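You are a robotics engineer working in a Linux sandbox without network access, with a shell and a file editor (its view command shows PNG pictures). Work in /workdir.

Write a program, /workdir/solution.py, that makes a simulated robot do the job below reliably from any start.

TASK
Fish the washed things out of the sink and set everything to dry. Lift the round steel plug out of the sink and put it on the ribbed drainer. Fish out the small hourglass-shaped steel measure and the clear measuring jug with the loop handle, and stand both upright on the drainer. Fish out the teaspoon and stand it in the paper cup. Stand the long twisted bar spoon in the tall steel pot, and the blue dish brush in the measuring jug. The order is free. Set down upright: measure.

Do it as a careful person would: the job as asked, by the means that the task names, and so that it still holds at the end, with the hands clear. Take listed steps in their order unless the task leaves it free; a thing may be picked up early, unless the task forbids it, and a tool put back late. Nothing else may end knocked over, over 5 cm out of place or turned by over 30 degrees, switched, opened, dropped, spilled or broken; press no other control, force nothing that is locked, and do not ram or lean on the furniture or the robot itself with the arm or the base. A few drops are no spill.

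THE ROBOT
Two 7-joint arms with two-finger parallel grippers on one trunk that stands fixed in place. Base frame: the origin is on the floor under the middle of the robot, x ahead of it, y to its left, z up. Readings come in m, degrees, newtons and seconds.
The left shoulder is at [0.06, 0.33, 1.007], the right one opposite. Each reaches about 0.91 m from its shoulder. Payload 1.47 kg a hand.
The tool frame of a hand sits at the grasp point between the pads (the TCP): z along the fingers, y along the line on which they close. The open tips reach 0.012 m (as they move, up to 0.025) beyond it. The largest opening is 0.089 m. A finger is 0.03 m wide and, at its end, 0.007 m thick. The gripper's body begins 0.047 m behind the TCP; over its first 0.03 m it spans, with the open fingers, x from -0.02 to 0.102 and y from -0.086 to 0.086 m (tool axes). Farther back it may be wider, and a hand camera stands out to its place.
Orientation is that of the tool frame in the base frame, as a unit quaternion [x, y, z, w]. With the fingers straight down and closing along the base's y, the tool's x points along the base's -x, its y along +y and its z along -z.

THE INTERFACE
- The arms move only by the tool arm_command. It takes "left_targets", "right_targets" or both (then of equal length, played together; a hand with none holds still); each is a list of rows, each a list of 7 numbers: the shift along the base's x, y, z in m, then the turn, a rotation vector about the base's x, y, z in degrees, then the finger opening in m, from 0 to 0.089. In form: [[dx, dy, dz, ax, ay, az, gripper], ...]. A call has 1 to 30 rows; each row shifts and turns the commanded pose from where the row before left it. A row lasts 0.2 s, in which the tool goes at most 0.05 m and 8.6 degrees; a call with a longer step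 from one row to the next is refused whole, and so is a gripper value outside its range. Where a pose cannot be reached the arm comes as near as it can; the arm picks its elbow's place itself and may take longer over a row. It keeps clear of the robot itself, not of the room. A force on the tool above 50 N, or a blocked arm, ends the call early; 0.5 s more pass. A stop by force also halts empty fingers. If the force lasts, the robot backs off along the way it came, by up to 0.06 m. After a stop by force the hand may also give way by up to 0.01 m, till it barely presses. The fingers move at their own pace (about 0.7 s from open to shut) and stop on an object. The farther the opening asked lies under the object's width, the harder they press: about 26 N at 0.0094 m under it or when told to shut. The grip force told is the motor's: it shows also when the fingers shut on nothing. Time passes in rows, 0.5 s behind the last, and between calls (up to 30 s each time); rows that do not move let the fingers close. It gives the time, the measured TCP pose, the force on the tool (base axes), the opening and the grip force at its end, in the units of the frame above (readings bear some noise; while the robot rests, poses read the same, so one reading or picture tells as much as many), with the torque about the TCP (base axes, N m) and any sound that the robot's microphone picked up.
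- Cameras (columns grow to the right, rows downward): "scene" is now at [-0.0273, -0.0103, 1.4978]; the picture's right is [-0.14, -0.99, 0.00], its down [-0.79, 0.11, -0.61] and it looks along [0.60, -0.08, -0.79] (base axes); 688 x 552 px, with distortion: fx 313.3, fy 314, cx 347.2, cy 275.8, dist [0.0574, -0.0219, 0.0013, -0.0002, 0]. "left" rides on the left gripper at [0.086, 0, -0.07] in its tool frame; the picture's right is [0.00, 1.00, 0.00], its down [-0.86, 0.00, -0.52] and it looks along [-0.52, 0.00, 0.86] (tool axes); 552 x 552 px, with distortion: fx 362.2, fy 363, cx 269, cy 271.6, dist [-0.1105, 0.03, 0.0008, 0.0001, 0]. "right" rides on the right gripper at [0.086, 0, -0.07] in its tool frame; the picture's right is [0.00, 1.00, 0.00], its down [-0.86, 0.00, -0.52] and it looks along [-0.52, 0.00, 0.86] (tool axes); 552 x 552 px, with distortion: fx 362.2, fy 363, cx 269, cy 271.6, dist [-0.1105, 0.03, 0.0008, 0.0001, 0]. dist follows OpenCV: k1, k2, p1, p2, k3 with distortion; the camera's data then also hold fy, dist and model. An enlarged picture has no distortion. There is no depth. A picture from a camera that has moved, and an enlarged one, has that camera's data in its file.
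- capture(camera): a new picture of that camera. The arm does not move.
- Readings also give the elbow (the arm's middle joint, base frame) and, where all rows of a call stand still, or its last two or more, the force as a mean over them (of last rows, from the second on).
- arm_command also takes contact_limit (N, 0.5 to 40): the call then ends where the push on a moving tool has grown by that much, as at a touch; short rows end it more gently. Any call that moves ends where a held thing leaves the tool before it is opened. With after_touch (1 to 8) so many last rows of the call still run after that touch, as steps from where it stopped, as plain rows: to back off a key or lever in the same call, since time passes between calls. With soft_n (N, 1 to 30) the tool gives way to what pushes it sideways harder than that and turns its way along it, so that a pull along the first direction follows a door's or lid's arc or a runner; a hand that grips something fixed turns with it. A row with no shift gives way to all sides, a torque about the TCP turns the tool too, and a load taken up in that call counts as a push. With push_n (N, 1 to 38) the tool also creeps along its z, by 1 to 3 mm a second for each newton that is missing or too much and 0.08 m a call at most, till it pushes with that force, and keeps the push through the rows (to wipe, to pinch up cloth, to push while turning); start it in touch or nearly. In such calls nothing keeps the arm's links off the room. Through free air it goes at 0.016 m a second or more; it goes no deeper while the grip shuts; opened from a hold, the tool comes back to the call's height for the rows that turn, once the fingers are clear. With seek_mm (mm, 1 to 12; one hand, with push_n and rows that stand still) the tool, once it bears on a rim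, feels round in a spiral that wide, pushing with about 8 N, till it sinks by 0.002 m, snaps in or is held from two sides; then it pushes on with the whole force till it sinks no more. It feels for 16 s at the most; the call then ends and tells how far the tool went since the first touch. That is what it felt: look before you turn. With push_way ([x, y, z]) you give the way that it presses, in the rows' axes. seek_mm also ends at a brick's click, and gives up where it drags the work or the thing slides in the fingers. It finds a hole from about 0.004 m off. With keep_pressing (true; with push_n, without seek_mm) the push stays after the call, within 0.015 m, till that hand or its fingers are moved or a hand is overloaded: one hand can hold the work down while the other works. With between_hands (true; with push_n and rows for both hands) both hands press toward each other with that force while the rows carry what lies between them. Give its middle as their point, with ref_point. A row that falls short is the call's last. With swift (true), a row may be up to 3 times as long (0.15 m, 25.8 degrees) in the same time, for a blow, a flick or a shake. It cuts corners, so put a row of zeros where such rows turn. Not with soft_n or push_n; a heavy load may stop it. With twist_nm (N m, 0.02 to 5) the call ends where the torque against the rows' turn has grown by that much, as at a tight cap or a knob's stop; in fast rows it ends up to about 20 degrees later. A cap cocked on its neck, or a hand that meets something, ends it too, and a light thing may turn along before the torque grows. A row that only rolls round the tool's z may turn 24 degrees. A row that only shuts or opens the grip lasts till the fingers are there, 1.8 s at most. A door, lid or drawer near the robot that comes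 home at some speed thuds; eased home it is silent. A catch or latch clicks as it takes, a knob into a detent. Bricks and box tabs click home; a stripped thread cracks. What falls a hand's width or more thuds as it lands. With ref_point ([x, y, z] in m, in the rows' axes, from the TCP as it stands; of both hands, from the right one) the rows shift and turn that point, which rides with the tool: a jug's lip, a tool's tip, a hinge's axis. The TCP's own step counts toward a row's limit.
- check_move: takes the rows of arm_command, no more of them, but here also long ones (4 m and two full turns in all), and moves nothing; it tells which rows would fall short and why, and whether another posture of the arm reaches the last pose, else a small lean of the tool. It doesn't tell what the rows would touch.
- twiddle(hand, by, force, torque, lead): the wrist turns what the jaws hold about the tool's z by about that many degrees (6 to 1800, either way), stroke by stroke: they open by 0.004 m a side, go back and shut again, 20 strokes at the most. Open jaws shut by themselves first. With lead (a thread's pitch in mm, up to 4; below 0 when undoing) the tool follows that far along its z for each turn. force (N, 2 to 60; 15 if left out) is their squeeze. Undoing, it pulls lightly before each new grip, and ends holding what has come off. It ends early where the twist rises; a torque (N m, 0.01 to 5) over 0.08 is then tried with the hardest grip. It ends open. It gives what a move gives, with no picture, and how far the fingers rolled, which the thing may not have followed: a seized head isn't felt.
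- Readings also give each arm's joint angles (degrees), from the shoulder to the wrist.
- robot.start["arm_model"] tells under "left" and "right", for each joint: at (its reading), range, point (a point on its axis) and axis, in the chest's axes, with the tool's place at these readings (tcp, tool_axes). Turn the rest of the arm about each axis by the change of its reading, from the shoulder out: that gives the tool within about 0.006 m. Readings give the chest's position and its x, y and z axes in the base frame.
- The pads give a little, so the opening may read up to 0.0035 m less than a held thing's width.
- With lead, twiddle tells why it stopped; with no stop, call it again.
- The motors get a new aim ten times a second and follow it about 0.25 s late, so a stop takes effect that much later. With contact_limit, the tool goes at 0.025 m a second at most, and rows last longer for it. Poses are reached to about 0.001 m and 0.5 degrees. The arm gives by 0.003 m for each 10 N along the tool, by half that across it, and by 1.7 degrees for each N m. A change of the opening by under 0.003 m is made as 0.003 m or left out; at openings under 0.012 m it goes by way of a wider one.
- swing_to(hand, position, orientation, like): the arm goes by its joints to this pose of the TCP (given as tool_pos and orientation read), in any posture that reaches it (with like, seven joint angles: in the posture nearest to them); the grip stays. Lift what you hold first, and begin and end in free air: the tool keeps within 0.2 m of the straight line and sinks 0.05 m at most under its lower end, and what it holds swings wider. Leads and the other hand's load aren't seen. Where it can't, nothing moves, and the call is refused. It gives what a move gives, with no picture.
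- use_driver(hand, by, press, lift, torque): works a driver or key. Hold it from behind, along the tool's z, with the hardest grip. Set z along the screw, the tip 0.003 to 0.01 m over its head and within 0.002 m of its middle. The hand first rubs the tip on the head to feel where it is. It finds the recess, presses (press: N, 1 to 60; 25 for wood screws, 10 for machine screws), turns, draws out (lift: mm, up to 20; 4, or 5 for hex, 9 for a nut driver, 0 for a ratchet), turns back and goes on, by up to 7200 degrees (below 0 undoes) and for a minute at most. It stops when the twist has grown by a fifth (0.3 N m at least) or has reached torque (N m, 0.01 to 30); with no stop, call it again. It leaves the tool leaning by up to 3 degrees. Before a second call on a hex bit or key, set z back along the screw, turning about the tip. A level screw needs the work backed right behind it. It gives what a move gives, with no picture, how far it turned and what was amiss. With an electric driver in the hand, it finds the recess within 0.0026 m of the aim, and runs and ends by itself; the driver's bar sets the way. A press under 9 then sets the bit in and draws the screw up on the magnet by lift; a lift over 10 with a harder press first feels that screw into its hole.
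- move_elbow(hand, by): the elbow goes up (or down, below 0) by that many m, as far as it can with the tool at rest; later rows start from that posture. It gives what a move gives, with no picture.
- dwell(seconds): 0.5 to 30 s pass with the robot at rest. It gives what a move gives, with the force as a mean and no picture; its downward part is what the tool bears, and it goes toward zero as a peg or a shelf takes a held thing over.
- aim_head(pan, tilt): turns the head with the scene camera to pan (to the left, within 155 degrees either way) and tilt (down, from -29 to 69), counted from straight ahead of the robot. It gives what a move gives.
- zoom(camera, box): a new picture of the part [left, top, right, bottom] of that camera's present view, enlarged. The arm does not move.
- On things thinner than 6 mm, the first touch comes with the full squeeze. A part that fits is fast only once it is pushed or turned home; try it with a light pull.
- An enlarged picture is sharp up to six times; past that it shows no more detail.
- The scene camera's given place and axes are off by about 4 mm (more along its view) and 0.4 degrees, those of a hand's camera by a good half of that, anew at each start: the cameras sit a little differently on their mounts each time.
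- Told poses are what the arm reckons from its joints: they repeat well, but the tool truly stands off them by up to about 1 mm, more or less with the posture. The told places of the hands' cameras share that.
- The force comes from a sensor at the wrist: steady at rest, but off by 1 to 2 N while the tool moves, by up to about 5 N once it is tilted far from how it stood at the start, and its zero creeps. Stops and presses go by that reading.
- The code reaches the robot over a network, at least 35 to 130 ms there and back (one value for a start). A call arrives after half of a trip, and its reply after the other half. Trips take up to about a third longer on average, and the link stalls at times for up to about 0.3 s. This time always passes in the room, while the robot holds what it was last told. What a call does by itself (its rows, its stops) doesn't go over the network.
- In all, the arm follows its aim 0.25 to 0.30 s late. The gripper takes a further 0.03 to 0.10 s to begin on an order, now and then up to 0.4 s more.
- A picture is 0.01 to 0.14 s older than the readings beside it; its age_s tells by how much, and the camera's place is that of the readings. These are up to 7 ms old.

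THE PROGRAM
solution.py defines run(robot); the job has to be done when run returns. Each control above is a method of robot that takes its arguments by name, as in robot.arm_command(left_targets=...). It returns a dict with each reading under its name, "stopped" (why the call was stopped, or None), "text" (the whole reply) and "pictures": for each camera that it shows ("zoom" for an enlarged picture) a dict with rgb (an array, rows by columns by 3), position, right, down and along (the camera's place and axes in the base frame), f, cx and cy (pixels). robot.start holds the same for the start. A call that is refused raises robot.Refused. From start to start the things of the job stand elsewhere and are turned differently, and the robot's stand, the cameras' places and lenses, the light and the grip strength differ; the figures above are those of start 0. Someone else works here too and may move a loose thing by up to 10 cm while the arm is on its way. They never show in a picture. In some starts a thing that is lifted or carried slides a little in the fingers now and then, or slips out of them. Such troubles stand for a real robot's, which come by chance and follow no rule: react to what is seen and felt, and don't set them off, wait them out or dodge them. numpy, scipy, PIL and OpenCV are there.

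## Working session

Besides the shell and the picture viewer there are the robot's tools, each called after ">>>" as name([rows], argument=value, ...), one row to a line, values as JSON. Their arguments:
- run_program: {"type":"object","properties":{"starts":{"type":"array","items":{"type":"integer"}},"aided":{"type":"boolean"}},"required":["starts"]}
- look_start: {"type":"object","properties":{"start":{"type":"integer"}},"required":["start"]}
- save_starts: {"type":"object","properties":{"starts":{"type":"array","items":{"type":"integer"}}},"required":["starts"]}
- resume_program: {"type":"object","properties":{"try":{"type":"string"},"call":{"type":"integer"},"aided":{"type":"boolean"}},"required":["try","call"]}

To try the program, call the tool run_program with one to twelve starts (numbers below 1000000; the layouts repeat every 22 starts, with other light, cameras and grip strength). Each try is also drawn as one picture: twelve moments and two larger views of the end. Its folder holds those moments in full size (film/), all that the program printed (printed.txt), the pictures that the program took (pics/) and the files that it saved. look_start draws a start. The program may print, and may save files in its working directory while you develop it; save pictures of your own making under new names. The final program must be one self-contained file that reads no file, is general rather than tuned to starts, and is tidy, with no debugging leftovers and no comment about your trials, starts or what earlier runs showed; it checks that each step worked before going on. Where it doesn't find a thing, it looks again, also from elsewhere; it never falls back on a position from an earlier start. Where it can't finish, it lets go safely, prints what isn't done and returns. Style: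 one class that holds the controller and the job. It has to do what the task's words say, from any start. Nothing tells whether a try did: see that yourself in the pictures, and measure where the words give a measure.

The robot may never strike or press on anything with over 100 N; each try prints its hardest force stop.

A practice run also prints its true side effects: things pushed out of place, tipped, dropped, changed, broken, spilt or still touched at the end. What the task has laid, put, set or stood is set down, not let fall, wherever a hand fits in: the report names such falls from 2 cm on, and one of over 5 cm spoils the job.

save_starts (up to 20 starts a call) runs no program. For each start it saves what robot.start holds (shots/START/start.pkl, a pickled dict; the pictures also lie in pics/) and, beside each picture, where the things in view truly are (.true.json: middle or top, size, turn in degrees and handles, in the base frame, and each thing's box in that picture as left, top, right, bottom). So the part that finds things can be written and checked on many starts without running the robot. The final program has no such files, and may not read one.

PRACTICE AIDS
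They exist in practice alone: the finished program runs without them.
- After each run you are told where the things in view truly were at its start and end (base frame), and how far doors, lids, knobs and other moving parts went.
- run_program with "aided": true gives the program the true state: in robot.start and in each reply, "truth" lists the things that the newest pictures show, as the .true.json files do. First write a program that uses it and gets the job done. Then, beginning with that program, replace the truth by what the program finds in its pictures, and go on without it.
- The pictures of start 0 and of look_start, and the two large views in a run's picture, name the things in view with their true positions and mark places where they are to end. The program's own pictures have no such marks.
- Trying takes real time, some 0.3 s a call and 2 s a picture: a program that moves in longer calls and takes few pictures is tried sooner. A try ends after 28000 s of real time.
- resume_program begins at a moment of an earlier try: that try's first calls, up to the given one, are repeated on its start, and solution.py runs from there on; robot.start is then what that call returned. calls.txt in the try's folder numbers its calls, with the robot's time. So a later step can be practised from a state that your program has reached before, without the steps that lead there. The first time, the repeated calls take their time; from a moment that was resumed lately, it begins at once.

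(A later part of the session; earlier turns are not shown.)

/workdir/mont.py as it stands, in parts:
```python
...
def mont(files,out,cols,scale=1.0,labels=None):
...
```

```bash
cd /workdir && cat src/g_*.py
```

```text
    def snap(self, camera, level, points=None):
        """A view of a level from a camera, enlarged round the points if there are any."""
        lens = self.robot.start['pictures'][camera]
        size = np.array(lens['rgb'].shape[1::-1])
        middle = half = size / 2
        if points is not None:
            local = carry(np.linalg.inv(self.head), points)
            spots = local[:, :2] / np.maximum(local[:, 2:], 0.01)
            spots = spots * lens['f'] * (1 + lens['dist'][0] * norm(spots)[:, None] ** 2) + (lens['cx'], lens['cy'])
            half = half * np.clip((np.ptp(spots, axis=0) / size).max(), 1 / 6, 1)
            middle = np.clip((spots.min(0) + spots.max(0)) / 2, half, size - half)
        box = [int(edge) for edge in (*(middle - half), *(middle + half))]
        return self.as_view(self.call('zoom', camera=camera, box=box)['pictures']['zoom'], camera, level)

    def as_view(self, picture, camera, level):
        """A picture with its camera's pose, and with a mask of where the level can be seen in it."""
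        told = frame(np.transpose([picture['right'], picture['down'], picture['along']]), picture['position'])
        view = SimpleNamespace(rgb=picture['rgb'], f=picture['f'], centre=np.array([picture['cx'], picture['cy']]),
                               camera=camera, level=level, told=told, pose=told @ self.mounts[camera], fields={},
                               seen=np.ones(picture['rgb'].shape[:2], np.float32))
        if level == FLOOR:
            rim = hoop((*BASIN_MIDDLE, DECK), 0.05, 40, BASIN_HALF - 0.043)
            view.seen = covered(view, carry(self.sink, rim[:, :3]), 1)
        for name in set(OPAQUE) & set(self.things) - self.unsure:
            view.seen *= past_wall(view, name, self.things[name], -0.0035)
        for hand in HANDS:
            (places,), radii = self.robot_balls(hand, self.joints(hand), self.width(hand))
            local = carry(np.linalg.inv(view.pose), places)
            for spot, radius, depth, distance in zip(project(view, places), radii, local[:, 2], norm(local)):
                if depth > 0.03 and distance > radius + 0.02:
                    size = view.f * (radius + 0.003) * np.sqrt(distance / depth) / depth
                    cv2.circle(view.seen, [round(value) for value in spot], int(size), 0, -1)
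        return view

    def middle(self, level):
        """The pose of the middle of the basin's floor or of the drainer."""
        return self.sink @ frame(place=(*(BASIN_MIDDLE if level == FLOOR else (0, 0)), level))

    def find_sink(self):
        """Looks round with the head for the sink unit."""
        for hand in HANDS:
            self.park(hand)
        for pan, tilt in ((-5, 50), (-5, 42), (20, 50), (-30, 50)):
            self.call('aim_head', pan=pan, tilt=tilt)
            view = self.snap('scene', DRAINER)
            headings = frame(about(Z, np.arange(-6, 7, 1.5)))
            poses = scan([view], 'sink', headings, frame(place=(0.6, -0.05, 0)), (0.55, 0.95), 0.006)
            poses, scores = fit([view], 'sink', poses, level_freedom('sink', frame()), self.random, count=8)
            if scores.max() > 0.45:
                self.head, self.sink = view.told, poses[scores.argmax()]
                return
        raise RuntimeError('the sink is not to be seen')

    def calibrate(self, views):
        """Fits the pose of the sink unit and how the cameras sit on their mounts to views of both levels."""
        edges = MODELS['sink'][0]
        doubts = np.outer((1.7, 1, 1), (0.002, 0.002, 0.002, 0.003, 0.003, 0.003))

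        def unpack(rows):
            mounts = nudge(rows[:, 3:].reshape(-1, 3, 6) * doubts).swapaxes(0, 1)
            return self.sink @ nudge(0.004 * rows[:, :3] @ np.eye(6)[[0, 1, 5]]), dict(zip(CAMERAS, mounts))

        def score(trials):
            sinks, mounts = unpack(trials[0])
            total = -0.5 * norm(trials[:, :, 3:]) ** 2
            for view in views:
                poses = view.pose @ np.linalg.inv(view.told @ mounts[view.camera]) @ sinks
                total += support(view, edges[(edges[:, 2] < 0.8) == (view.level == FLOOR)], poses, play)[0].sum(1)
            return total

        best = np.zeros((1, 21))
        for play, spread in ((0.005, 0.8), (0.0025, 0.4), (0.001, 0.25)):
            best = climb(score, best, spread, 14, self.random)
        (self.sink,), mounts = unpack(best)
        self.mounts = {camera: mount for camera, (mount,) in mounts.items()}
        for view in views:
            view.pose, view.fields = view.told @ self.mounts[view.camera], {}

    def survey(self, level, ways):
        """Views of a level from the head, and from a hand along each way."""
        middle = self.middle(level)
        for hand in HANDS:
            self.park(hand)
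        views = [self.snap('scene', level, carry(middle, np.transpose(grid((-0.25, 0.25), (-0.25, 0.25), (0, 0.2)))))]
        for x, y in ways:
            hand = self.vantage(middle[:3, 3], 0.5, (x + (0.1 if level == FLOOR else -0.2), y, 1))
            if hand:
                views.append(self.snap(hand, level))
        return views

    def past_ribs(self, name, views):
        """Copies of views with the drainer's ribs masked, unless the thing is so thin that it could lie on one."""
        if name in SPOONS or all(view.level == FLOOR for view in views):
            return [masked(view, 1) for view in views]
        ribs = [carry(self.sink, np.transpose(grid((x - 0.007, x + 0.007), (-0.22, 0.22), (0.893,)))) for x in RIBS]
        return [masked(view, 1 - np.max([covered(view, rib, 0) for rib in ribs], 0)) for view in views]

    def missed(self, name, poses):
        """How often the fingers have reached in vain for a thing at about each of the poses."""
        return sum(displacement(name, poses, pose) < 0.02 for pose in self.misses[name])

    def odds(self, name, poses, shows, level):
        """What speaks for a thing at each of the poses, beside how they look now.

        It is likelier near where it left the hand, and less so where the fingers have missed it,
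        or where the first views showed much the same before it could have been there.
        """
        odds = -0.1 * self.missed(name, poses)
        if name not in self.left_at:
            return odds
        before = likeness(self.past_ribs(name, self.first_views[level]), shows, poses, 0.0012)
        elsewhere = norm(poses[:, :3, 3] - self.taken_from[name]) > SPAN[name]
        near = np.exp(-(norm(poses[:, :2, 3] - self.left_at[name][:2]) / 0.15) ** 2)
        return odds + 0.1 * near - 0.7 * np.maximum(before - 0.2, 0) * elsewhere

    def sightings(self, name, views):
        """Poses where views of one level may show a thing, with scores that allow for how likely each is."""
        level, clear, found = views[0].level, self.past_ribs(name, views), []
        rests = RESTS[name] + (PROPPED.get(name, []) if len(views) > 3 else [])
        for rest in rests if self.tries else rests[:1]:
            freedom, shows, fallen = level_freedom(name, rest), looks(name, rest), rest[2, 2] < 1
            headings = frame(about(Z, np.arange(0, 360, np.degrees(0.0045 / SPAN[name]) if freedom[5] else 360)))
            poses = scan(clear, shows, headings @ rest, self.middle(level), (0.3, 0.3), 0.003)
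            poses, scores = fit(clear, shows, poses, np.ones(6) if fallen and name in HOLDER else freedom, self.random)
            if name == 'jug':
                poses = (poses[cheapest(-scores, 3), None] @ headings).reshape(-1, 4, 4)
                poses, scores = fit(clear, shows, poses, freedom, self.random)
            scores += self.odds(name, poses, shows, level) - 0.12 * fallen
            sunk = (self.room_distance(carry(poses, BALLS[name][:, :3]) + 0.012 * Z) < -0.003).any(1)
            afloat = np.array([self.ground(pose[:3, 3]) != level for pose in poses])
            found += zip(scores[~sunk & ~afloat], poses[~sunk & ~afloat])
        if level == DRAINER and name in self.left_at and name in HOLDER and self.settled(HOLDER[name]):
            score, pose = self.standing(name, clear)
            found.append((score + self.odds(name, pose[None], name + ' handle', level)[0], pose))
        return found

    def standing(self, name, views):
        """The best score and pose for a long thing that stands in its holder."""
        holder, places = HOLDER[name], self.leaning_places(name)[0]
        if holder in OPAQUE:
            views = [masked(view, past_wall(view, holder, self.things[holder], 0.005)) for view in views]
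        if self.settled(name):
            places = np.concatenate([places, np.tile(self.things[name], (len(places) // 3, 1, 1))])
        trials = self.random.normal(0, (0.003, 0.006, 0.006, 0.3, 0.06, 0.06), (16000, 6))
        poses = self.random.choice(places, len(trials)) @ nudge(trials)
        poses = np.r_[places, poses[self.stands_in(name, poses)]]
        poses, scores = fit(views, name + ' handle', poses, np.ones(6), self.random, count=12)
        scores *= self.stands_in(name, poses)
        return scores.max(), poses[scores.argmax()]

    def clashes(self, name, pose):
        """What speaks against a thing at a pose that reaches into sure ones; a dropped one may lie across low ones."""
        others = set(self.things) - self.unsure - {name, CONTENT.get(name), self.held()}
        if HOLDER.get(name) in others and self.stands_in(name, pose):
            others.remove(HOLDER[name])
        return sum(0.25 if name in self.dropped and other not in HOLLOWS else 9
                   for other in others if overlap(name, pose, other, self.things[other]))

    def locate(self, levels, least):
        """Finds what it can of the things that are not sure, the plainest first, holders before what stands in them."""
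        for long in (False, True):
            found = [(score, name, pose) for name in SHAPES if name in self.unsure and (name in HOLDER) == long
                     for views in levels for score, pose in self.sightings(name, views)]
            while found := [(score, name, pose) for score, name, pose in found
                            if name in self.unsure and score > least and score - self.clashes(name, pose) > least]:
                _, name, pose = max(found, key=lambda sighting: sighting[0] - self.clashes(*sighting[1:]))
                if name in self.things and displacement(name, pose, self.things[name]) < 0.006:
                    self.trusted.add(name)
                self.things[name] = pose
                self.unsure.remove(name)

    def search(self):
        """Looks from more and more places till the things that are not sure are found, and forgets the rest."""
        levels = {FLOOR: [], DRAINER: []}
        for ways, least in zip(SURVEY_WAYS, FOUND):
            for level, views in levels.items():
                views += self.survey(level, ways)
            if not self.things:
                self.calibrate(levels[FLOOR] + levels[DRAINER])
                self.first_views = levels
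            for name in self.things:
                self.confirm(name, levels[self.ground(self.things[name][:3, 3])], name in OPAQUE)
            self.locate(levels.values(), least)
            if not self.unsure:
                return
        print('not to be found:', ', '.join(sorted(self.unsure)))
        self.things = {name: pose for name, pose in self.things.items() if name not in self.unsure}
        self.unsure.clear()

    def glance(self, hand, place):
        """Views of what lies round a place, from a hand as it stands and from the head."""
        level = self.ground(place)
        points = np.transpose(grid((-0.16, 0.16), (-0.16, 0.16), (0, 0.2))) + (*place[:2], level)
        return [self.snap(hand, level), self.snap('scene', level, points)]

    def side_view(self, hand, target):
        """A list with a view from the other hand of what a loaded hand hides, if there is one to be had."""
        other, side = self.other(hand), unit(self.tool(hand)[:3, 1] * (1, 1, 0))
        side *= np.sign(side @ (self.arms[other]['point'][0] - target))
        views = [self.snap(other, self.ground(target))] if self.vantage(target, 0.4, side + 0.8 * Z, [other]) else []
        self.park(other)
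        return views

    def in_place(self, name, views, needed, leeway):
        """Whether a thing is still in place. One that is needed has to show there, another must not show elsewhere."""
        believed, clear = self.things[name], self.past_ribs(name, views)
        if name in HOLDER and self.settled(name):
            if needed:
                score, self.things[name] = self.standing(name, views)
            return not needed or score > FOUND[0]
        if not needed and (name in self.trusted or likeness(clear, looks(name, believed), believed, 0.003) > 0.5):
            return True
        pose, score = follow(clear, name, believed, 0.008 * level_freedom(name, believed), self.random)
        shift = displacement(name, pose, believed)
        if shift < leeway and score > SHOWN + 10 * max(shift - 0.008, 0):
            self.things[name] = pose if needed else believed
            return True
        if needed and name not in self.trusted and in_sight(views, name, believed):
            return False
        rival = max(0.78, 1.4 * score * (shift < leeway))
        return not any(other > rival and place[2, :3] @ believed[2, :3] > 0.9
                       and 0.015 < norm((place - believed)[:3, 3]) < 0.13 and not self.clashes(name, place)
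                       for other, place in self.sightings(name, views))

    def confirm(self, name, views, needed, leeway=0.02):
        """Counts a thing that is out of place as not sure, and with it what stands in it."""
        if name != self.held() and name not in self.unsure and not self.in_place(name, views, needed, leeway):
            self.unsure.update([name], filter(self.settled, [CONTENT.get(name)]))

    def check(self, views, needed, around=None, leeway=0.02):
        """Makes sure that the needed things, and those around a place, are still in place."""
        doubted = set(self.unsure)
        for name, pose in self.things.items():
            if name in needed or around is not None and norm(pose[:3, 3] - (*around[:2], views[0].level)) < 0.25:
                self.confirm(name, views, name in needed, leeway if name in needed else 0.02)
        if self.unsure - doubted:
            raise RuntimeError('not where expected: ' + ', '.join(sorted(self.unsure - doubted)))
```

>>> run_program(starts=[160,161,162,163,165,166,167,168,169,170,171,172], aided=false)

```text
start 160: the program ran to its end; ended at 360 s after 239 calls; force stops 0; side effects: none; picture: runs/043_start160/film.png
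truly, at the start (base frame, m): plug middle [0.486, -0.153, 0.63], turned 90.0 degrees; steel sink drainer top [0.481, 0.37, 0.895], turned -90.0 degrees; spirit measure middle [0.521, 0.053, 0.661], turned -129.0 degrees; bar spoon middle [0.26, 0.3, 0.899], turned 90.0 degrees; spoon pot top [0.526, 0.313, 0.899], turned -101.0 degrees; teaspoon middle [0.492, -0.084, 0.624], turned -176.0 degrees; paper cup top [0.351, 0.46, 0.9], turned -140.0 degrees; measuring jug middle [0.37, -0.307, 0.689], turned -18.0 degrees; dish brush middle [0.576, 0.496, 0.915], turned -36.0 degrees; jug top [0.356, -0.302, 0.621], turned -18.0 degrees; steel pot middle [0.526, 0.313, 0.96], turned -101.0 degrees; paper cup middle [0.351, 0.46, 0.951], turned -140.0 degrees
truly, at the end (base frame, m): plug middle [0.657, 0.519, 0.908], turned -153.0 degrees; steel sink drainer top [0.481, 0.37, 0.895], turned -90.0 degrees; spirit measure middle [0.657, 0.222, 0.939], turned 54.0 degrees; bar spoon middle [0.49, 0.316, 1.026], turned -6.0 degrees; teaspoon middle [0.357, 0.447, 0.963], turned 121.0 degrees; paper cup top [0.351, 0.46, 0.9], turned -140.0 degrees; measuring jug middle [0.392, 0.238, 0.967], turned -30.0 degrees; dish brush middle [0.373, 0.275, 1.015], turned -90.0 degrees; jug top [0.379, 0.245, 0.899], turned -30.0 degrees; paper cup middle [0.351, 0.46, 0.951], turned -140.0 degrees
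truly, parts that move: steel sink cold tap head turns from 0 (shut) to 85 (open) degrees: 0 at the start, 0 to 0 on the way, 0 at the end; steel sink hot tap head turns from 0 (shut) to 85 (open) degrees: 0 at the start, 0 to 0 on the way, 0 at the end
everything is set to dry

start 161: the program ran to its end; ended at 372 s after 230 calls; force stops 0; side effects: none; picture: runs/043_start161/film.png
truly, at the start (base frame, m): plug middle [0.528, -0.191, 0.63], turned -124.0 degrees; steel sink drainer top [0.531, 0.32, 0.895], turned -90.0 degrees; spirit measure middle [0.381, 0.023, 0.661], turned 73.0 degrees; bar spoon middle [0.31, 0.25, 0.899], turned 90.0 degrees; teaspoon middle [0.331, -0.222, 0.624], turned -128.0 degrees; paper cup top [0.572, 0.196, 0.9], turned -27.0 degrees; measuring jug middle [0.627, -0.349, 0.689], turned -159.0 degrees; dish brush middle [0.599, 0.452, 0.915], turned 100.0 degrees; jug top [0.641, -0.344, 0.621], turned -159.0 degrees; steel pot middle [0.41, 0.197, 0.96], turned 149.0 degrees; paper cup middle [0.572, 0.196, 0.951], turned -27.0 degrees; steel sink hot tap head middle [0.796, -0.113, 1.073], turned to 0.0 degrees (shut 0.0, open 85.0)
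truly, at the end (base frame, m): plug middle [0.455, 0.444, 0.908], turned 92.0 degrees; steel sink drainer top [0.531, 0.32, 0.895], turned -90.0 degrees; spirit measure middle [0.581, 0.37, 0.939], turned -130.0 degrees; bar spoon middle [0.442, 0.18, 1.026], turned 150.0 degrees; teaspoon middle [0.578, 0.208, 0.963], turned -119.0 degrees; paper cup top [0.572, 0.196, 0.9], turned -27.0 degrees; measuring jug middle [0.395, 0.34, 0.967], turned -25.0 degrees; dish brush middle [0.367, 0.376, 1.016], turned -60.0 degrees; jug top [0.382, 0.346, 0.899], turned -25.0 degrees
truly, parts that move: steel sink hot tap head turns from 0 (shut) to 85 (open) degrees: 0 at the start, 0 to 0 on the way, 0 at the end; steel sink cold tap head turns from 0 (shut) to 85 (open) degrees: 0 at the start, 0 to 0 on the way, 0 at the end
setback: not where expected: bar spoon
everything is set to dry

start 162: the program ran to its end; ended at 355 s after 233 calls; force stops 0; side effects: none; picture: runs/043_start162/film.png
truly, at the start (base frame, m): plug middle [0.654, -0.199, 0.63], turned 20.0 degrees; spirit measure middle [0.61, -0.062, 0.661], turned -67.0 degrees; bar spoon middle [0.517, 0.141, 0.899], turned 7.0 degrees; spoon pot top [0.746, 0.125, 0.899], turned -69.0 degrees; teaspoon middle [0.487, -0.2, 0.624], turned 40.0 degrees; paper cup top [0.603, 0.315, 0.9], turned 157.0 degrees; measuring jug middle [0.485, -0.367, 0.689], turned -167.0 degrees; dish brush middle [0.45, 0.359, 0.915], turned -98.0 degrees; jug top [0.499, -0.364, 0.621], turned -167.0 degrees; paper cup middle [0.603, 0.315, 0.951], turned 157.0 degrees
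truly, at the end (base frame, m): plug middle [0.451, 0.27, 0.908], turned 50.0 degrees; steel sink drainer top [0.631, 0.32, 0.895], turned -90.0 degrees; spirit measure middle [0.602, 0.499, 0.939], turned 113.0 degrees; bar spoon middle [0.727, 0.094, 1.025], turned 62.0 degrees; spoon pot top [0.746, 0.125, 0.899], turned -69.0 degrees; teaspoon middle [0.605, 0.324, 0.961], turned -91.0 degrees; paper cup top [0.603, 0.315, 0.9], turned 157.0 degrees; measuring jug middle [0.784, 0.431, 0.967], turned -72.0 degrees; dish brush middle [0.807, 0.43, 1.015], turned 151.0 degrees; jug top [0.78, 0.445, 0.899], turned -72.0 degrees
truly, parts that move: steel sink hot tap head turns from 0 (shut) to 85 (open) degrees: 0 at the start, 0 to 0 on the way, 0 at the end; spray bottle trigger turns from 0 (shut) to 20 (open) degrees: -0 at the start, -0 to -0 on the way, -0 at the end
setback: not where expected: teaspoon
everything is set to dry

start 163: the program ran to its end; ended at 325 s after 202 calls; force stops 0; side effects: none; picture: runs/043_start163/film.png
truly, at the start (base frame, m): plug middle [0.498, -0.456, 0.63], turned -11.0 degrees; steel sink drainer top [0.481, 0.07, 0.895], turned -90.0 degrees; spirit measure middle [0.656, -0.398, 0.661], turned -139.0 degrees; bar spoon middle [0.315, -0.075, 0.9], turned -46.0 degrees; teaspoon middle [0.327, -0.27, 0.624], turned 171.0 degrees; paper cup top [0.524, 0.031, 0.9], turned -153.0 degrees; measuring jug middle [0.423, -0.633, 0.689], turned -160.0 degrees; dish brush middle [0.393, 0.178, 0.915], turned 88.0 degrees; paper cup middle [0.524, 0.031, 0.951], turned -153.0 degrees; steel pot middle [0.5, -0.121, 0.96], turned -162.0 degrees
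truly, at the end (base frame, m): plug middle [0.307, 0.221, 0.908], turned 49.0 degrees; steel sink drainer top [0.481, 0.07, 0.895], turned -90.0 degrees; spirit measure middle [0.657, -0.079, 0.939], turned -49.0 degrees; bar spoon middle [0.482, -0.09, 1.025], turned -59.0 degrees; spoon pot top [0.5, -0.121, 0.899], turned -162.0 degrees; teaspoon middle [0.537, 0.037, 0.963], turned -151.0 degrees; measuring jug middle [0.598, 0.193, 0.967], turned -9.0 degrees; dish brush middle [0.603, 0.223, 1.017], turned -119.0 degrees; jug top [0.583, 0.195, 0.899], turned -9.0 degrees
truly, parts that move: steel sink hot tap head turns from 0 (shut) to 85 (open) degrees: 0 at the start, 0 to 0 on the way, 0 at the end; spray bottle trigger turns from 0 (shut) to 20 (open) degrees: -0 at the start, -0 to -0 on the way, -0 at the end
everything is set to dry

start 165: the program ran to its end; ended at 489 s after 306 calls; force stops 0; side effects: none; picture: runs/043_start165/film.png
truly, at the start (base frame, m): plug middle [0.68, -0.146, 0.63], turned 64.0 degrees; steel sink drainer top [0.681, 0.37, 0.895], turned -90.0 degrees; spirit measure middle [0.625, 0.04, 0.661], turned -146.0 degrees; bar spoon middle [0.46, 0.3, 0.899], turned 90.0 degrees; spoon pot top [0.634, 0.182, 0.899], turned 1.0 degrees; teaspoon middle [0.563, -0.185, 0.624], turned 86.0 degrees; paper cup top [0.533, 0.247, 0.9], turned -90.0 degrees; measuring jug middle [0.674, -0.338, 0.689], turned -178.0 degrees; dish brush middle [0.726, 0.41, 0.915], turned -60.0 degrees; jug top [0.688, -0.338, 0.621], turned -178.0 degrees; paper cup middle [0.533, 0.247, 0.951], turned -90.0 degrees; steel pot middle [0.634, 0.182, 0.96], turned 1.0 degrees
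truly, at the end (base frame, m): plug middle [0.807, 0.497, 0.908], turned 75.0 degrees; steel sink drainer top [0.681, 0.37, 0.895], turned -90.0 degrees; spirit measure middle [0.53, 0.547, 0.939], turned 34.0 degrees; bar spoon middle [0.598, 0.184, 1.026], turned -5.0 degrees; teaspoon middle [0.545, 0.246, 0.962], turned 177.0 degrees; paper cup top [0.533, 0.247, 0.9], turned -90.0 degrees; measuring jug middle [0.569, 0.412, 0.967], turned -28.0 degrees; dish brush middle [0.588, 0.418, 1.016], turned -179.0 degrees; jug top [0.556, 0.419, 0.899], turned -28.0 degrees
truly, parts that move: steel sink hot tap head turns from 0 (shut) to 85 (open) degrees: 0 at the start, 0 to 0 on the way, 0 at the end; spray bottle trigger turns from 0 (shut) to 20 (open) degrees: -0 at the start, -0 to -0 on the way, -0 at the end
setback: the right arm stopped: stopped (right hand): the held thing left the tool; the commanded pose is now the measured one
everything is set to dry

start 166: the program ran to its end; ended at 331 s after 220 calls; force stops 0; side effects: none; picture: runs/043_start166/film.png
truly, at the start (base frame, m): plug middle [0.586, -0.203, 0.63], turned 90.0 degrees; steel sink drainer top [0.581, 0.32, 0.895], turned -90.0 degrees; spirit measure middle [0.674, -0.131, 0.661], turned -120.0 degrees; bar spoon middle [0.456, 0.294, 0.899], turned 3.0 degrees; spoon pot top [0.694, 0.252, 0.899], turned 32.0 degrees; teaspoon middle [0.46, -0.305, 0.624], turned -95.0 degrees; paper cup top [0.56, 0.175, 0.9], turned 21.0 degrees; measuring jug middle [0.61, -0.354, 0.689], turned 116.0 degrees; dish brush middle [0.427, 0.445, 0.915], turned 133.0 degrees; jug top [0.616, -0.367, 0.621], turned 116.0 degrees; paper cup middle [0.56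, 0.175, 0.951], turned 21.0 degrees; steel pot middle [0.694, 0.252, 0.96], turned 32.0 degrees
truly, at the end (base frame, m): plug middle [0.729, 0.446, 0.908], turned 148.0 degrees; steel sink drainer top [0.581, 0.32, 0.895], turned -90.0 degrees; spirit measure middle [0.38, 0.144, 0.939], turned -60.0 degrees; bar spoon middle [0.657, 0.251, 1.027], turned 0.0 degrees; spoon pot top [0.694, 0.252, 0.899], turned 32.0 degrees; teaspoon middle [0.566, 0.18, 0.963], turned -98.0 degrees; paper cup top [0.559, 0.17, 0.9], turned 22.0 degrees; measuring jug middle [0.437, 0.232, 0.967], turned -58.0 degrees; dish brush middle [0.427, 0.213, 1.016], turned 91.0 degrees; jug top [0.43, 0.245, 0.899], turned -58.0 degrees
truly, parts that move: steel sink hot tap head turns from 0 (shut) to 85 (open) degrees: 0 at the start, 0 to 0 on the way, 0 at the end; spray bottle trigger turns from 0 (shut) to 20 (open) degrees: -0 at the start, -0 to -0 on the way, -0 at the end
setback: not where expected: teaspoon
everything is set to dry

start 167: the program ran to its end; ended at 748 s after 480 calls; force stops 0; side effects: none; picture: runs/043_start167/film.png
truly, at the start (base frame, m): plug middle [0.486, -0.303, 0.63], turned 90.0 degrees; steel sink drainer top [0.481, 0.22, 0.895], turned -90.0 degrees; spirit measure middle [0.38, -0.201, 0.661], turned 6.0 degrees; bar spoon middle [0.297, 0.186, 0.899], turned 113.0 degrees; teaspoon middle [0.292, -0.393, 0.624], turned 66.0 degrees; paper cup top [0.497, 0.22, 0.9], turned 82.0 degrees; measuring jug middle [0.478, -0.461, 0.689], turned -66.0 degrees; dish brush middle [0.401, 0.386, 0.915], turned 5.0 degrees; jug top [0.472, -0.448, 0.621], turned -66.0 degrees; steel pot middle [0.506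, 0.075, 0.96], turned 77.0 degrees; paper cup middle [0.497, 0.22, 0.951], turned 82.0 degrees; steel sink hot tap head middle [0.746, -0.213, 1.073], turned to 0.0 degrees (shut 0.0, open 85.0)
truly, at the end (base frame, m): plug middle [0.352, 0.243, 0.908], turned 155.0 degrees; steel sink drainer top [0.481, 0.22, 0.895], turned -90.0 degrees; spirit measure middle [0.657, 0.372, 0.939], turned -114.0 degrees; bar spoon middle [0.538, 0.059, 1.025], turned 151.0 degrees; teaspoon middle [0.506, 0.224, 0.962], turned 162.0 degrees; paper cup top [0.494, 0.221, 0.9], turned 82.0 degrees; measuring jug middle [0.646, 0.147, 0.967], turned 79.0 degrees; dish brush middle [0.613, 0.153, 1.012], turned -28.0 degrees; jug top [0.643, 0.133, 0.899], turned 79.0 degrees
truly, parts that move: steel sink hot tap head turns from 0 (shut) to 85 (open) degrees: 0 at the start, 0 to 0 on the way, 0 at the end; spray bottle trigger turns from 0 (shut) to 20 (open) degrees: -0 at the start, -0 to -0 on the way, -0 at the end
setback: not where expected: teaspoon
setback: the right arm stopped: stopped (right hand): the held thing left the tool; the commanded pose is now the measured one
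setback: not where expected: teaspoon
setback: the right arm stopped: stopped in row 4 (right hand): the held thing left the tool; the commanded pose is now the measured one
setback: not where expected: teaspoon
setback: the right arm stopped: stopped in row 4 (right hand): the held thing left the tool; the commanded pose is now the measured one
setback: not where expected: teaspoon
setback: not where expected: teaspoon
everything is set to dry

start 168: the program ran to its end; ended at 344 s after 222 calls; force stops 0; side effects: none; picture: runs/043_start168/film.png
truly, at the start (base frame, m): plug middle [0.636, -0.203, 0.63], turned 90.0 degrees; steel sink drainer top [0.631, 0.32, 0.895], turned -90.0 degrees; spirit measure middle [0.722, -0.12, 0.661], turned 84.0 degrees; bar spoon middle [0.41, 0.25, 0.899], turned 90.0 degrees; spoon pot top [0.62, 0.12, 0.899], turned -62.0 degrees; teaspoon middle [0.697, -0.023, 0.624], turned -169.0 degrees; paper cup top [0.497, 0.328, 0.9], turned -145.0 degrees; measuring jug middle [0.536, -0.334, 0.689], turned 13.0 degrees; dish brush middle [0.7, 0.278, 0.915], turned 9.0 degrees; jug top [0.522, -0.338, 0.621], turned 13.0 degrees; paper cup middle [0.497, 0.328, 0.951], turned -145.0 degrees; steel pot middle [0.62, 0.12, 0.96], turned -62.0 degrees
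truly, at the end (base frame, m): plug middle [0.481, 0.17, 0.908], turned -121.0 degrees; steel sink drainer top [0.631, 0.32, 0.895], turned -90.0 degrees; spirit measure middle [0.828, 0.144, 0.939], turned 84.0 degrees; bar spoon middle [0.651, 0.102, 1.025], turned 150.0 degrees; teaspoon middle [0.504, 0.343, 0.964], turned -122.0 degrees; paper cup top [0.497, 0.328, 0.9], turned -145.0 degrees; measuring jug middle [0.696, 0.447, 0.967], turned 6.0 degrees; dish brush middle [0.706, 0.431, 1.014], turned 151.0 degrees; jug top [0.681, 0.446, 0.899], turned 6.0 degrees
truly, parts that move: steel sink hot tap head turns from 0 (shut) to 85 (open) degrees: 0 at the start, 0 to 0 on the way, 0 at the end; spray bottle trigger turns from 0 (shut) to 20 (open) degrees: -0 at the start, -0 to -0 on the way, -0 at the end
everything is set to dry

start 169: the program ran to its end; ended at 332 s after 227 calls; force stops 0; side effects: none; picture: runs/043_start169/film.png
truly, at the start (base frame, m): plug middle [0.627, -0.301, 0.63], turned -134.0 degrees; steel sink drainer top [0.631, 0.22, 0.895], turned -90.0 degrees; spirit measure middle [0.723, -0.33, 0.661], turned 70.0 degrees; bar spoon middle [0.414, 0.204, 0.899], turned -92.0 degrees; spoon pot top [0.627, 0.228, 0.899], turned -50.0 degrees; teaspoon middle [0.472, -0.214, 0.624], turned -137.0 degrees; measuring jug middle [0.7, -0.452, 0.689], turned 177.0 degrees; dish brush middle [0.689, 0.413, 0.915], turned -4.0 degrees; jug top [0.714, -0.453, 0.621], turned 177.0 degrees; paper cup middle [0.501, 0.231, 0.951], turned -95.0 degrees; steel pot middle [0.627, 0.228, 0.96], turned -50.0 degrees
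truly, at the end (base frame, m): plug middle [0.453, 0.368, 0.908], turned -161.0 degrees; spirit measure middle [0.504, 0.072, 0.939], turned -26.0 degrees; bar spoon middle [0.625, 0.264, 1.026], turned -91.0 degrees; teaspoon middle [0.505, 0.244, 0.963], turned -125.0 degrees; paper cup top [0.501, 0.231, 0.9], turned -95.0 degrees; measuring jug middle [0.641, 0.085, 0.967], turned -140.0 degrees; dish brush middle [0.632, 0.064, 1.01], turned 64.0 degrees; jug top [0.652, 0.094, 0.899], turned -140.0 degrees
truly, parts that move: steel sink hot tap head turns from 0 (shut) to 85 (open) degrees: 0 at the start, 0 to 0 on the way, 0 at the end
everything is set to dry

start 170: the program ran to its end; ended at 401 s after 257 calls; force stops 0; side effects: none; picture: runs/043_start170/film.png
truly, at the start (base frame, m): plug middle [0.619, -0.283, 0.63], turned -105.0 degrees; steel sink drainer top [0.631, 0.22, 0.895], turned -90.0 degrees; spirit measure middle [0.617, -0.122, 0.661], turned 46.0 degrees; bar spoon middle [0.381, 0.195, 0.899], turned -88.0 degrees; spoon pot top [0.492, 0.135, 0.899], turned -152.0 degrees; teaspoon middle [0.499, -0.326, 0.624], turned -44.0 degrees; paper cup top [0.724, 0.167, 0.9], turned -10.0 degrees; measuring jug middle [0.755, -0.373, 0.689], turned 95.0 degrees; dish brush middle [0.591, 0.388, 0.915], turned 50.0 degrees; jug top [0.756, -0.388, 0.621], turned 95.0 degrees; steel pot middle [0.492, 0.135, 0.96], turned -152.0 degrees; paper cup middle [0.724, 0.167, 0.951], turned -10.0 degrees
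truly, at the end (base frame, m): plug middle [0.455, 0.269, 0.908], turned 58.0 degrees; steel sink drainer top [0.631, 0.22, 0.895], turned -90.0 degrees; spirit measure middle [0.631, 0.045, 0.939], turned 46.0 degrees; bar spoon middle [0.523, 0.118, 1.025], turned 151.0 degrees; teaspoon middle [0.726, 0.183, 0.964], turned -119.0 degrees; paper cup top [0.722, 0.166, 0.9], turned -10.0 degrees; measuring jug middle [0.774, 0.339, 0.967], turned -137.0 degrees; dish brush middle [0.819, 0.348, 1.017], turned -180.0 degrees; jug top [0.785, 0.349, 0.899], turned -137.0 degrees
truly, parts that move: steel sink hot tap head turns from 0 (shut) to 85 (open) degrees: 0 at the start, 0 to 0 on the way, 0 at the end
everything is set to dry

start 171: the program ran to its end; ended at 566 s after 339 calls; force stops 0; side effects: none; picture: runs/043_start171/film.png
truly, at the start (base frame, m): plug middle [0.529, -0.295, 0.63], turned -106.0 degrees; steel sink drainer top [0.531, 0.22, 0.895], turned -90.0 degrees; spirit measure middle [0.684, -0.163, 0.661], turned -58.0 degrees; bar spoon middle [0.302, 0.119, 0.899], turned 80.0 degrees; teaspoon middle [0.311, -0.368, 0.624], turned 78.0 degrees; measuring jug middle [0.677, -0.329, 0.689], turned -91.0 degrees; dish brush middle [0.63, 0.279, 0.915], turned -151.0 degrees; jug top [0.677, -0.315, 0.621], turned -91.0 degrees; paper cup middle [0.428, 0.026, 0.951], turned 80.0 degrees; steel pot middle [0.582, 0.018, 0.96], turned 28.0 degrees
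truly, at the end (base frame, m): plug middle [0.428, 0.346, 0.908], turned -139.0 degrees; steel sink drainer top [0.531, 0.22, 0.895], turned -90.0 degrees; spirit measure middle [0.682, 0.096, 0.939], turned -65.0 degrees; bar spoon middle [0.614, 0.001, 1.025], turned 149.0 degrees; teaspoon middle [0.448, 0.038, 0.964], turned -151.0 degrees; measuring jug middle [0.375, 0.181, 0.967], turned -121.0 degrees; dish brush middle [0.402, 0.225, 1.014], turned -120.0 degrees; jug top [0.383, 0.194, 0.899], turned -121.0 degrees
truly, parts that move: steel sink cold tap head turns from 0 (shut) to 85 (open) degrees: 0 at the start, 0 to 0 on the way, 0 at the end; steel sink hot tap head turns from 0 (shut) to 85 (open) degrees: 0 at the start, 0 to 0 on the way, 0 at the end
setback: not where expected: jug
setback: not where expected: teaspoon
setback: the right arm stopped: stopped in row 4 (right hand): the held thing left the tool; the commanded pose is now the measured one
everything is set to dry

start 172: the program ran to its end; ended at 398 s after 254 calls; force stops 0; side effects: none; picture: runs/043_start172/film.png
truly, at the start (base frame, m): plug middle [0.554, -0.285, 0.63], turned -71.0 degrees; steel sink drainer top [0.531, 0.22, 0.895], turned -90.0 degrees; spirit measure middle [0.439, -0.312, 0.661], turned 51.0 degrees; bar spoon middle [0.379, 0.143, 0.899], turned 136.0 degrees; teaspoon middle [0.388, -0.086, 0.624], turned -5.0 degrees; paper cup top [0.402, 0.366, 0.9], turned 152.0 degrees; measuring jug middle [0.486, -0.48, 0.689], turned -18.0 degrees; dish brush middle [0.569, 0.248, 0.915], turned 72.0 degrees; jug top [0.472, -0.476, 0.621], turned -18.0 degrees; paper cup middle [0.402, 0.366, 0.951], turned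 152.0 degrees; steel pot middle [0.603, 0.038, 0.96], turned -155.0 degrees; steel sink hot tap head middle [0.796, -0.213, 1.073], turned to 0.0 degrees (shut 0.0, open 85.0)
truly, at the end (base frame, m): plug middle [0.357, 0.071, 0.908], turned -12.0 degrees; steel sink drainer top [0.531, 0.22, 0.895], turned -90.0 degrees; spirit measure middle [0.705, 0.193, 0.939], turned 139.0 degrees; bar spoon middle [0.635, 0.021, 1.025], turned 152.0 degrees; teaspoon middle [0.414, 0.369, 0.962], turned -150.0 degrees; paper cup top [0.402, 0.366, 0.9], turned 152.0 degrees; measuring jug middle [0.376, 0.21, 0.967], turned 117.0 degrees; dish brush middle [0.4, 0.223, 1.016], turned -119.0 degrees; jug top [0.382, 0.197, 0.899], turned 117.0 degrees; paper cup middle [0.402, 0.366, 0.951], turned 152.0 degrees
truly, parts that move: steel sink hot tap head turns from 0 (shut) to 85 (open) degrees: 0 at the start, 0 to 0 on the way, 0 at the end; steel sink cold tap head turns from 0 (shut) to 85 (open) degrees: 0 at the start, 0 to 0 on the way, 0 at the end
setback: not where expected: teaspoon
everything is set to dry
```

```bash
cd /workdir && cp solution.py old/final_v4.py && cp -r src old/src_v4; ls runs/043_start160 runs/043_start160/film | head -40; grep -il "leant\|hardest\|out of reach" runs/043_start*/*.txt; head -5 runs/043_start160/calls.txt; cat mont.py
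```

```text
runs/043_start160:
calls.txt
film
film.png
pics
printed.txt
solution.py

runs/043_start160/film:
00_0s.png
01_18s.png
02_51s.png
03_70s.png
04_95s.png
05_114s.png
06_144s.png
07_171s.png
08_213s.png
09_253s.png
10_316s.png
11_360s.png
1 3.8 s swing_to
2 6.0 s swing_to
3 8.1 s swing_to
4 9.3 s aim_head
5 9.4 s zoom
import sys,cv2,numpy as np
def mont(files,out,cols,scale=1.0,labels=None):
    ims=[cv2.imread(f) if isinstance(f,str) else f for f in files]
    ims=[cv2.resize(i,None,fx=scale,fy=scale,interpolation=cv2.INTER_AREA if scale<1 else cv2.INTER_CUBIC) for i in ims]
    h=max(i.shape[0] for i in ims); w=max(i.shape[1] for i in ims)
    rows=(len(ims)+cols-1)//cols
    M=np.zeros((rows*h,cols*w,3),np.uint8)
    for k,i in enumerate(ims):
        if i.ndim==2: i=cv2.cvtColor(i,cv2.COLOR_GRAY2BGR)
        i=i.copy()
        l=labels[k] if labels else (files[k][-28:] if isinstance(files[k],str) else str(k))
        cv2.putText(i,str(l),(3,14),cv2.FONT_HERSHEY_SIMPLEX,0.45,(0,255,255),1,cv2.LINE_AA)
        M[k//cols*h:k//cols*h+i.shape[0],k%cols*w:k%cols*w+i.shape[1]]=i
    cv2.imwrite(out,M)
if __name__=='__main__':
    mont(sys.argv[4:],sys.argv[1],int(sys.argv[2]),float(sys.argv[3]))
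```

View /workdir/runs/043_start167/film.png

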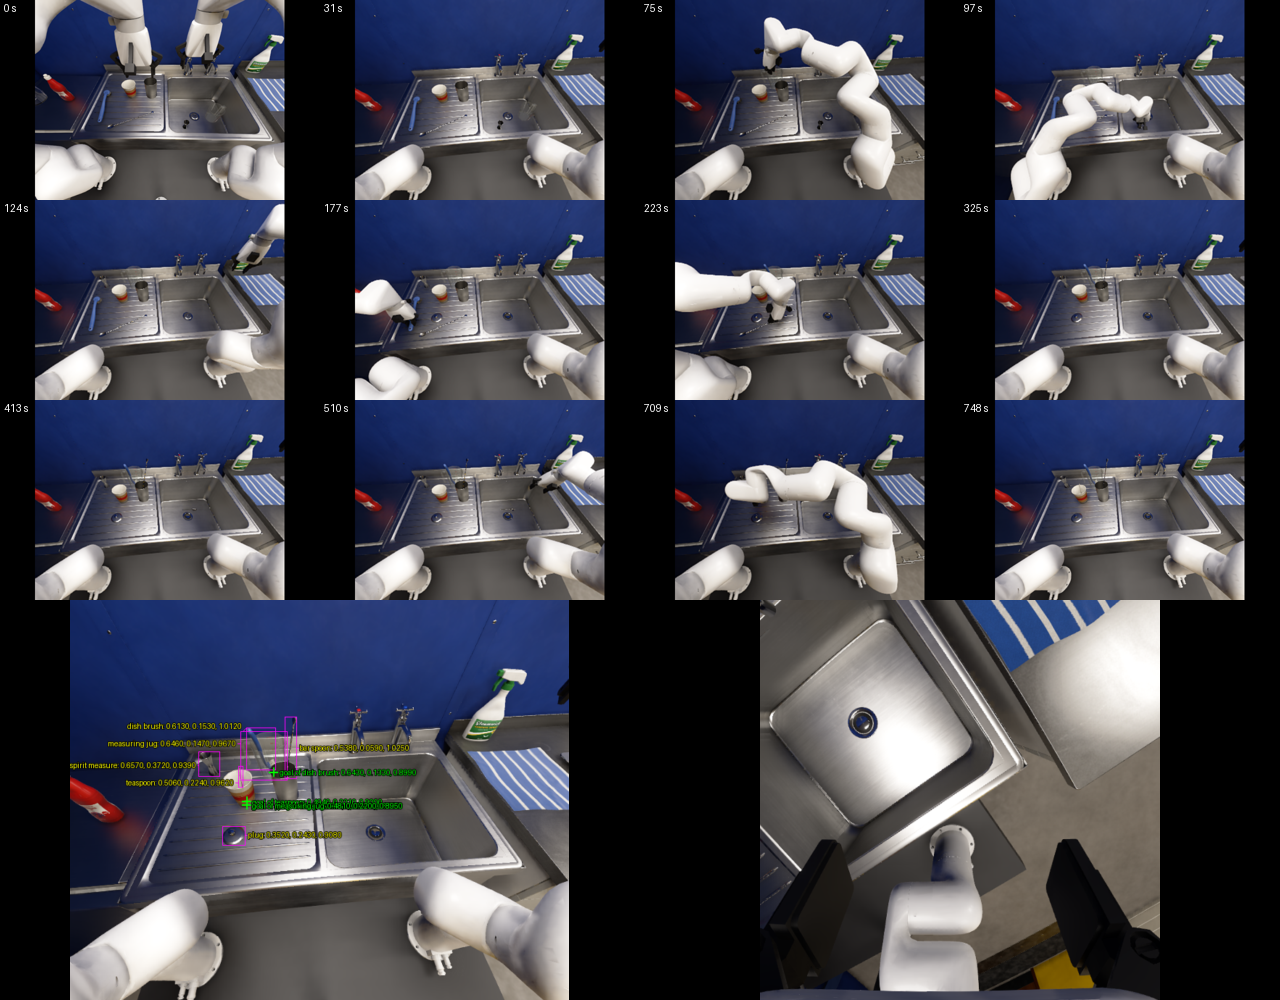

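```bash
cd /workdir && ls runs/043_start160/pics | tail -6 && python - <<'EOF'
import glob
from mont import mont
F=[];L=[]
for d in sorted(glob.glob('runs/043_start*')):
    p=sorted(glob.glob(d+'/pics/*zoom*.png'))
    F.append(p[-1]); L.append(d[-3:])
mont(F,'v/end043.png',4,0.7,L)
EOF
```

```text
269_zoom.json
269_zoom.png
272_zoom.json
272_zoom.png
275_zoom.json
275_zoom.png
```

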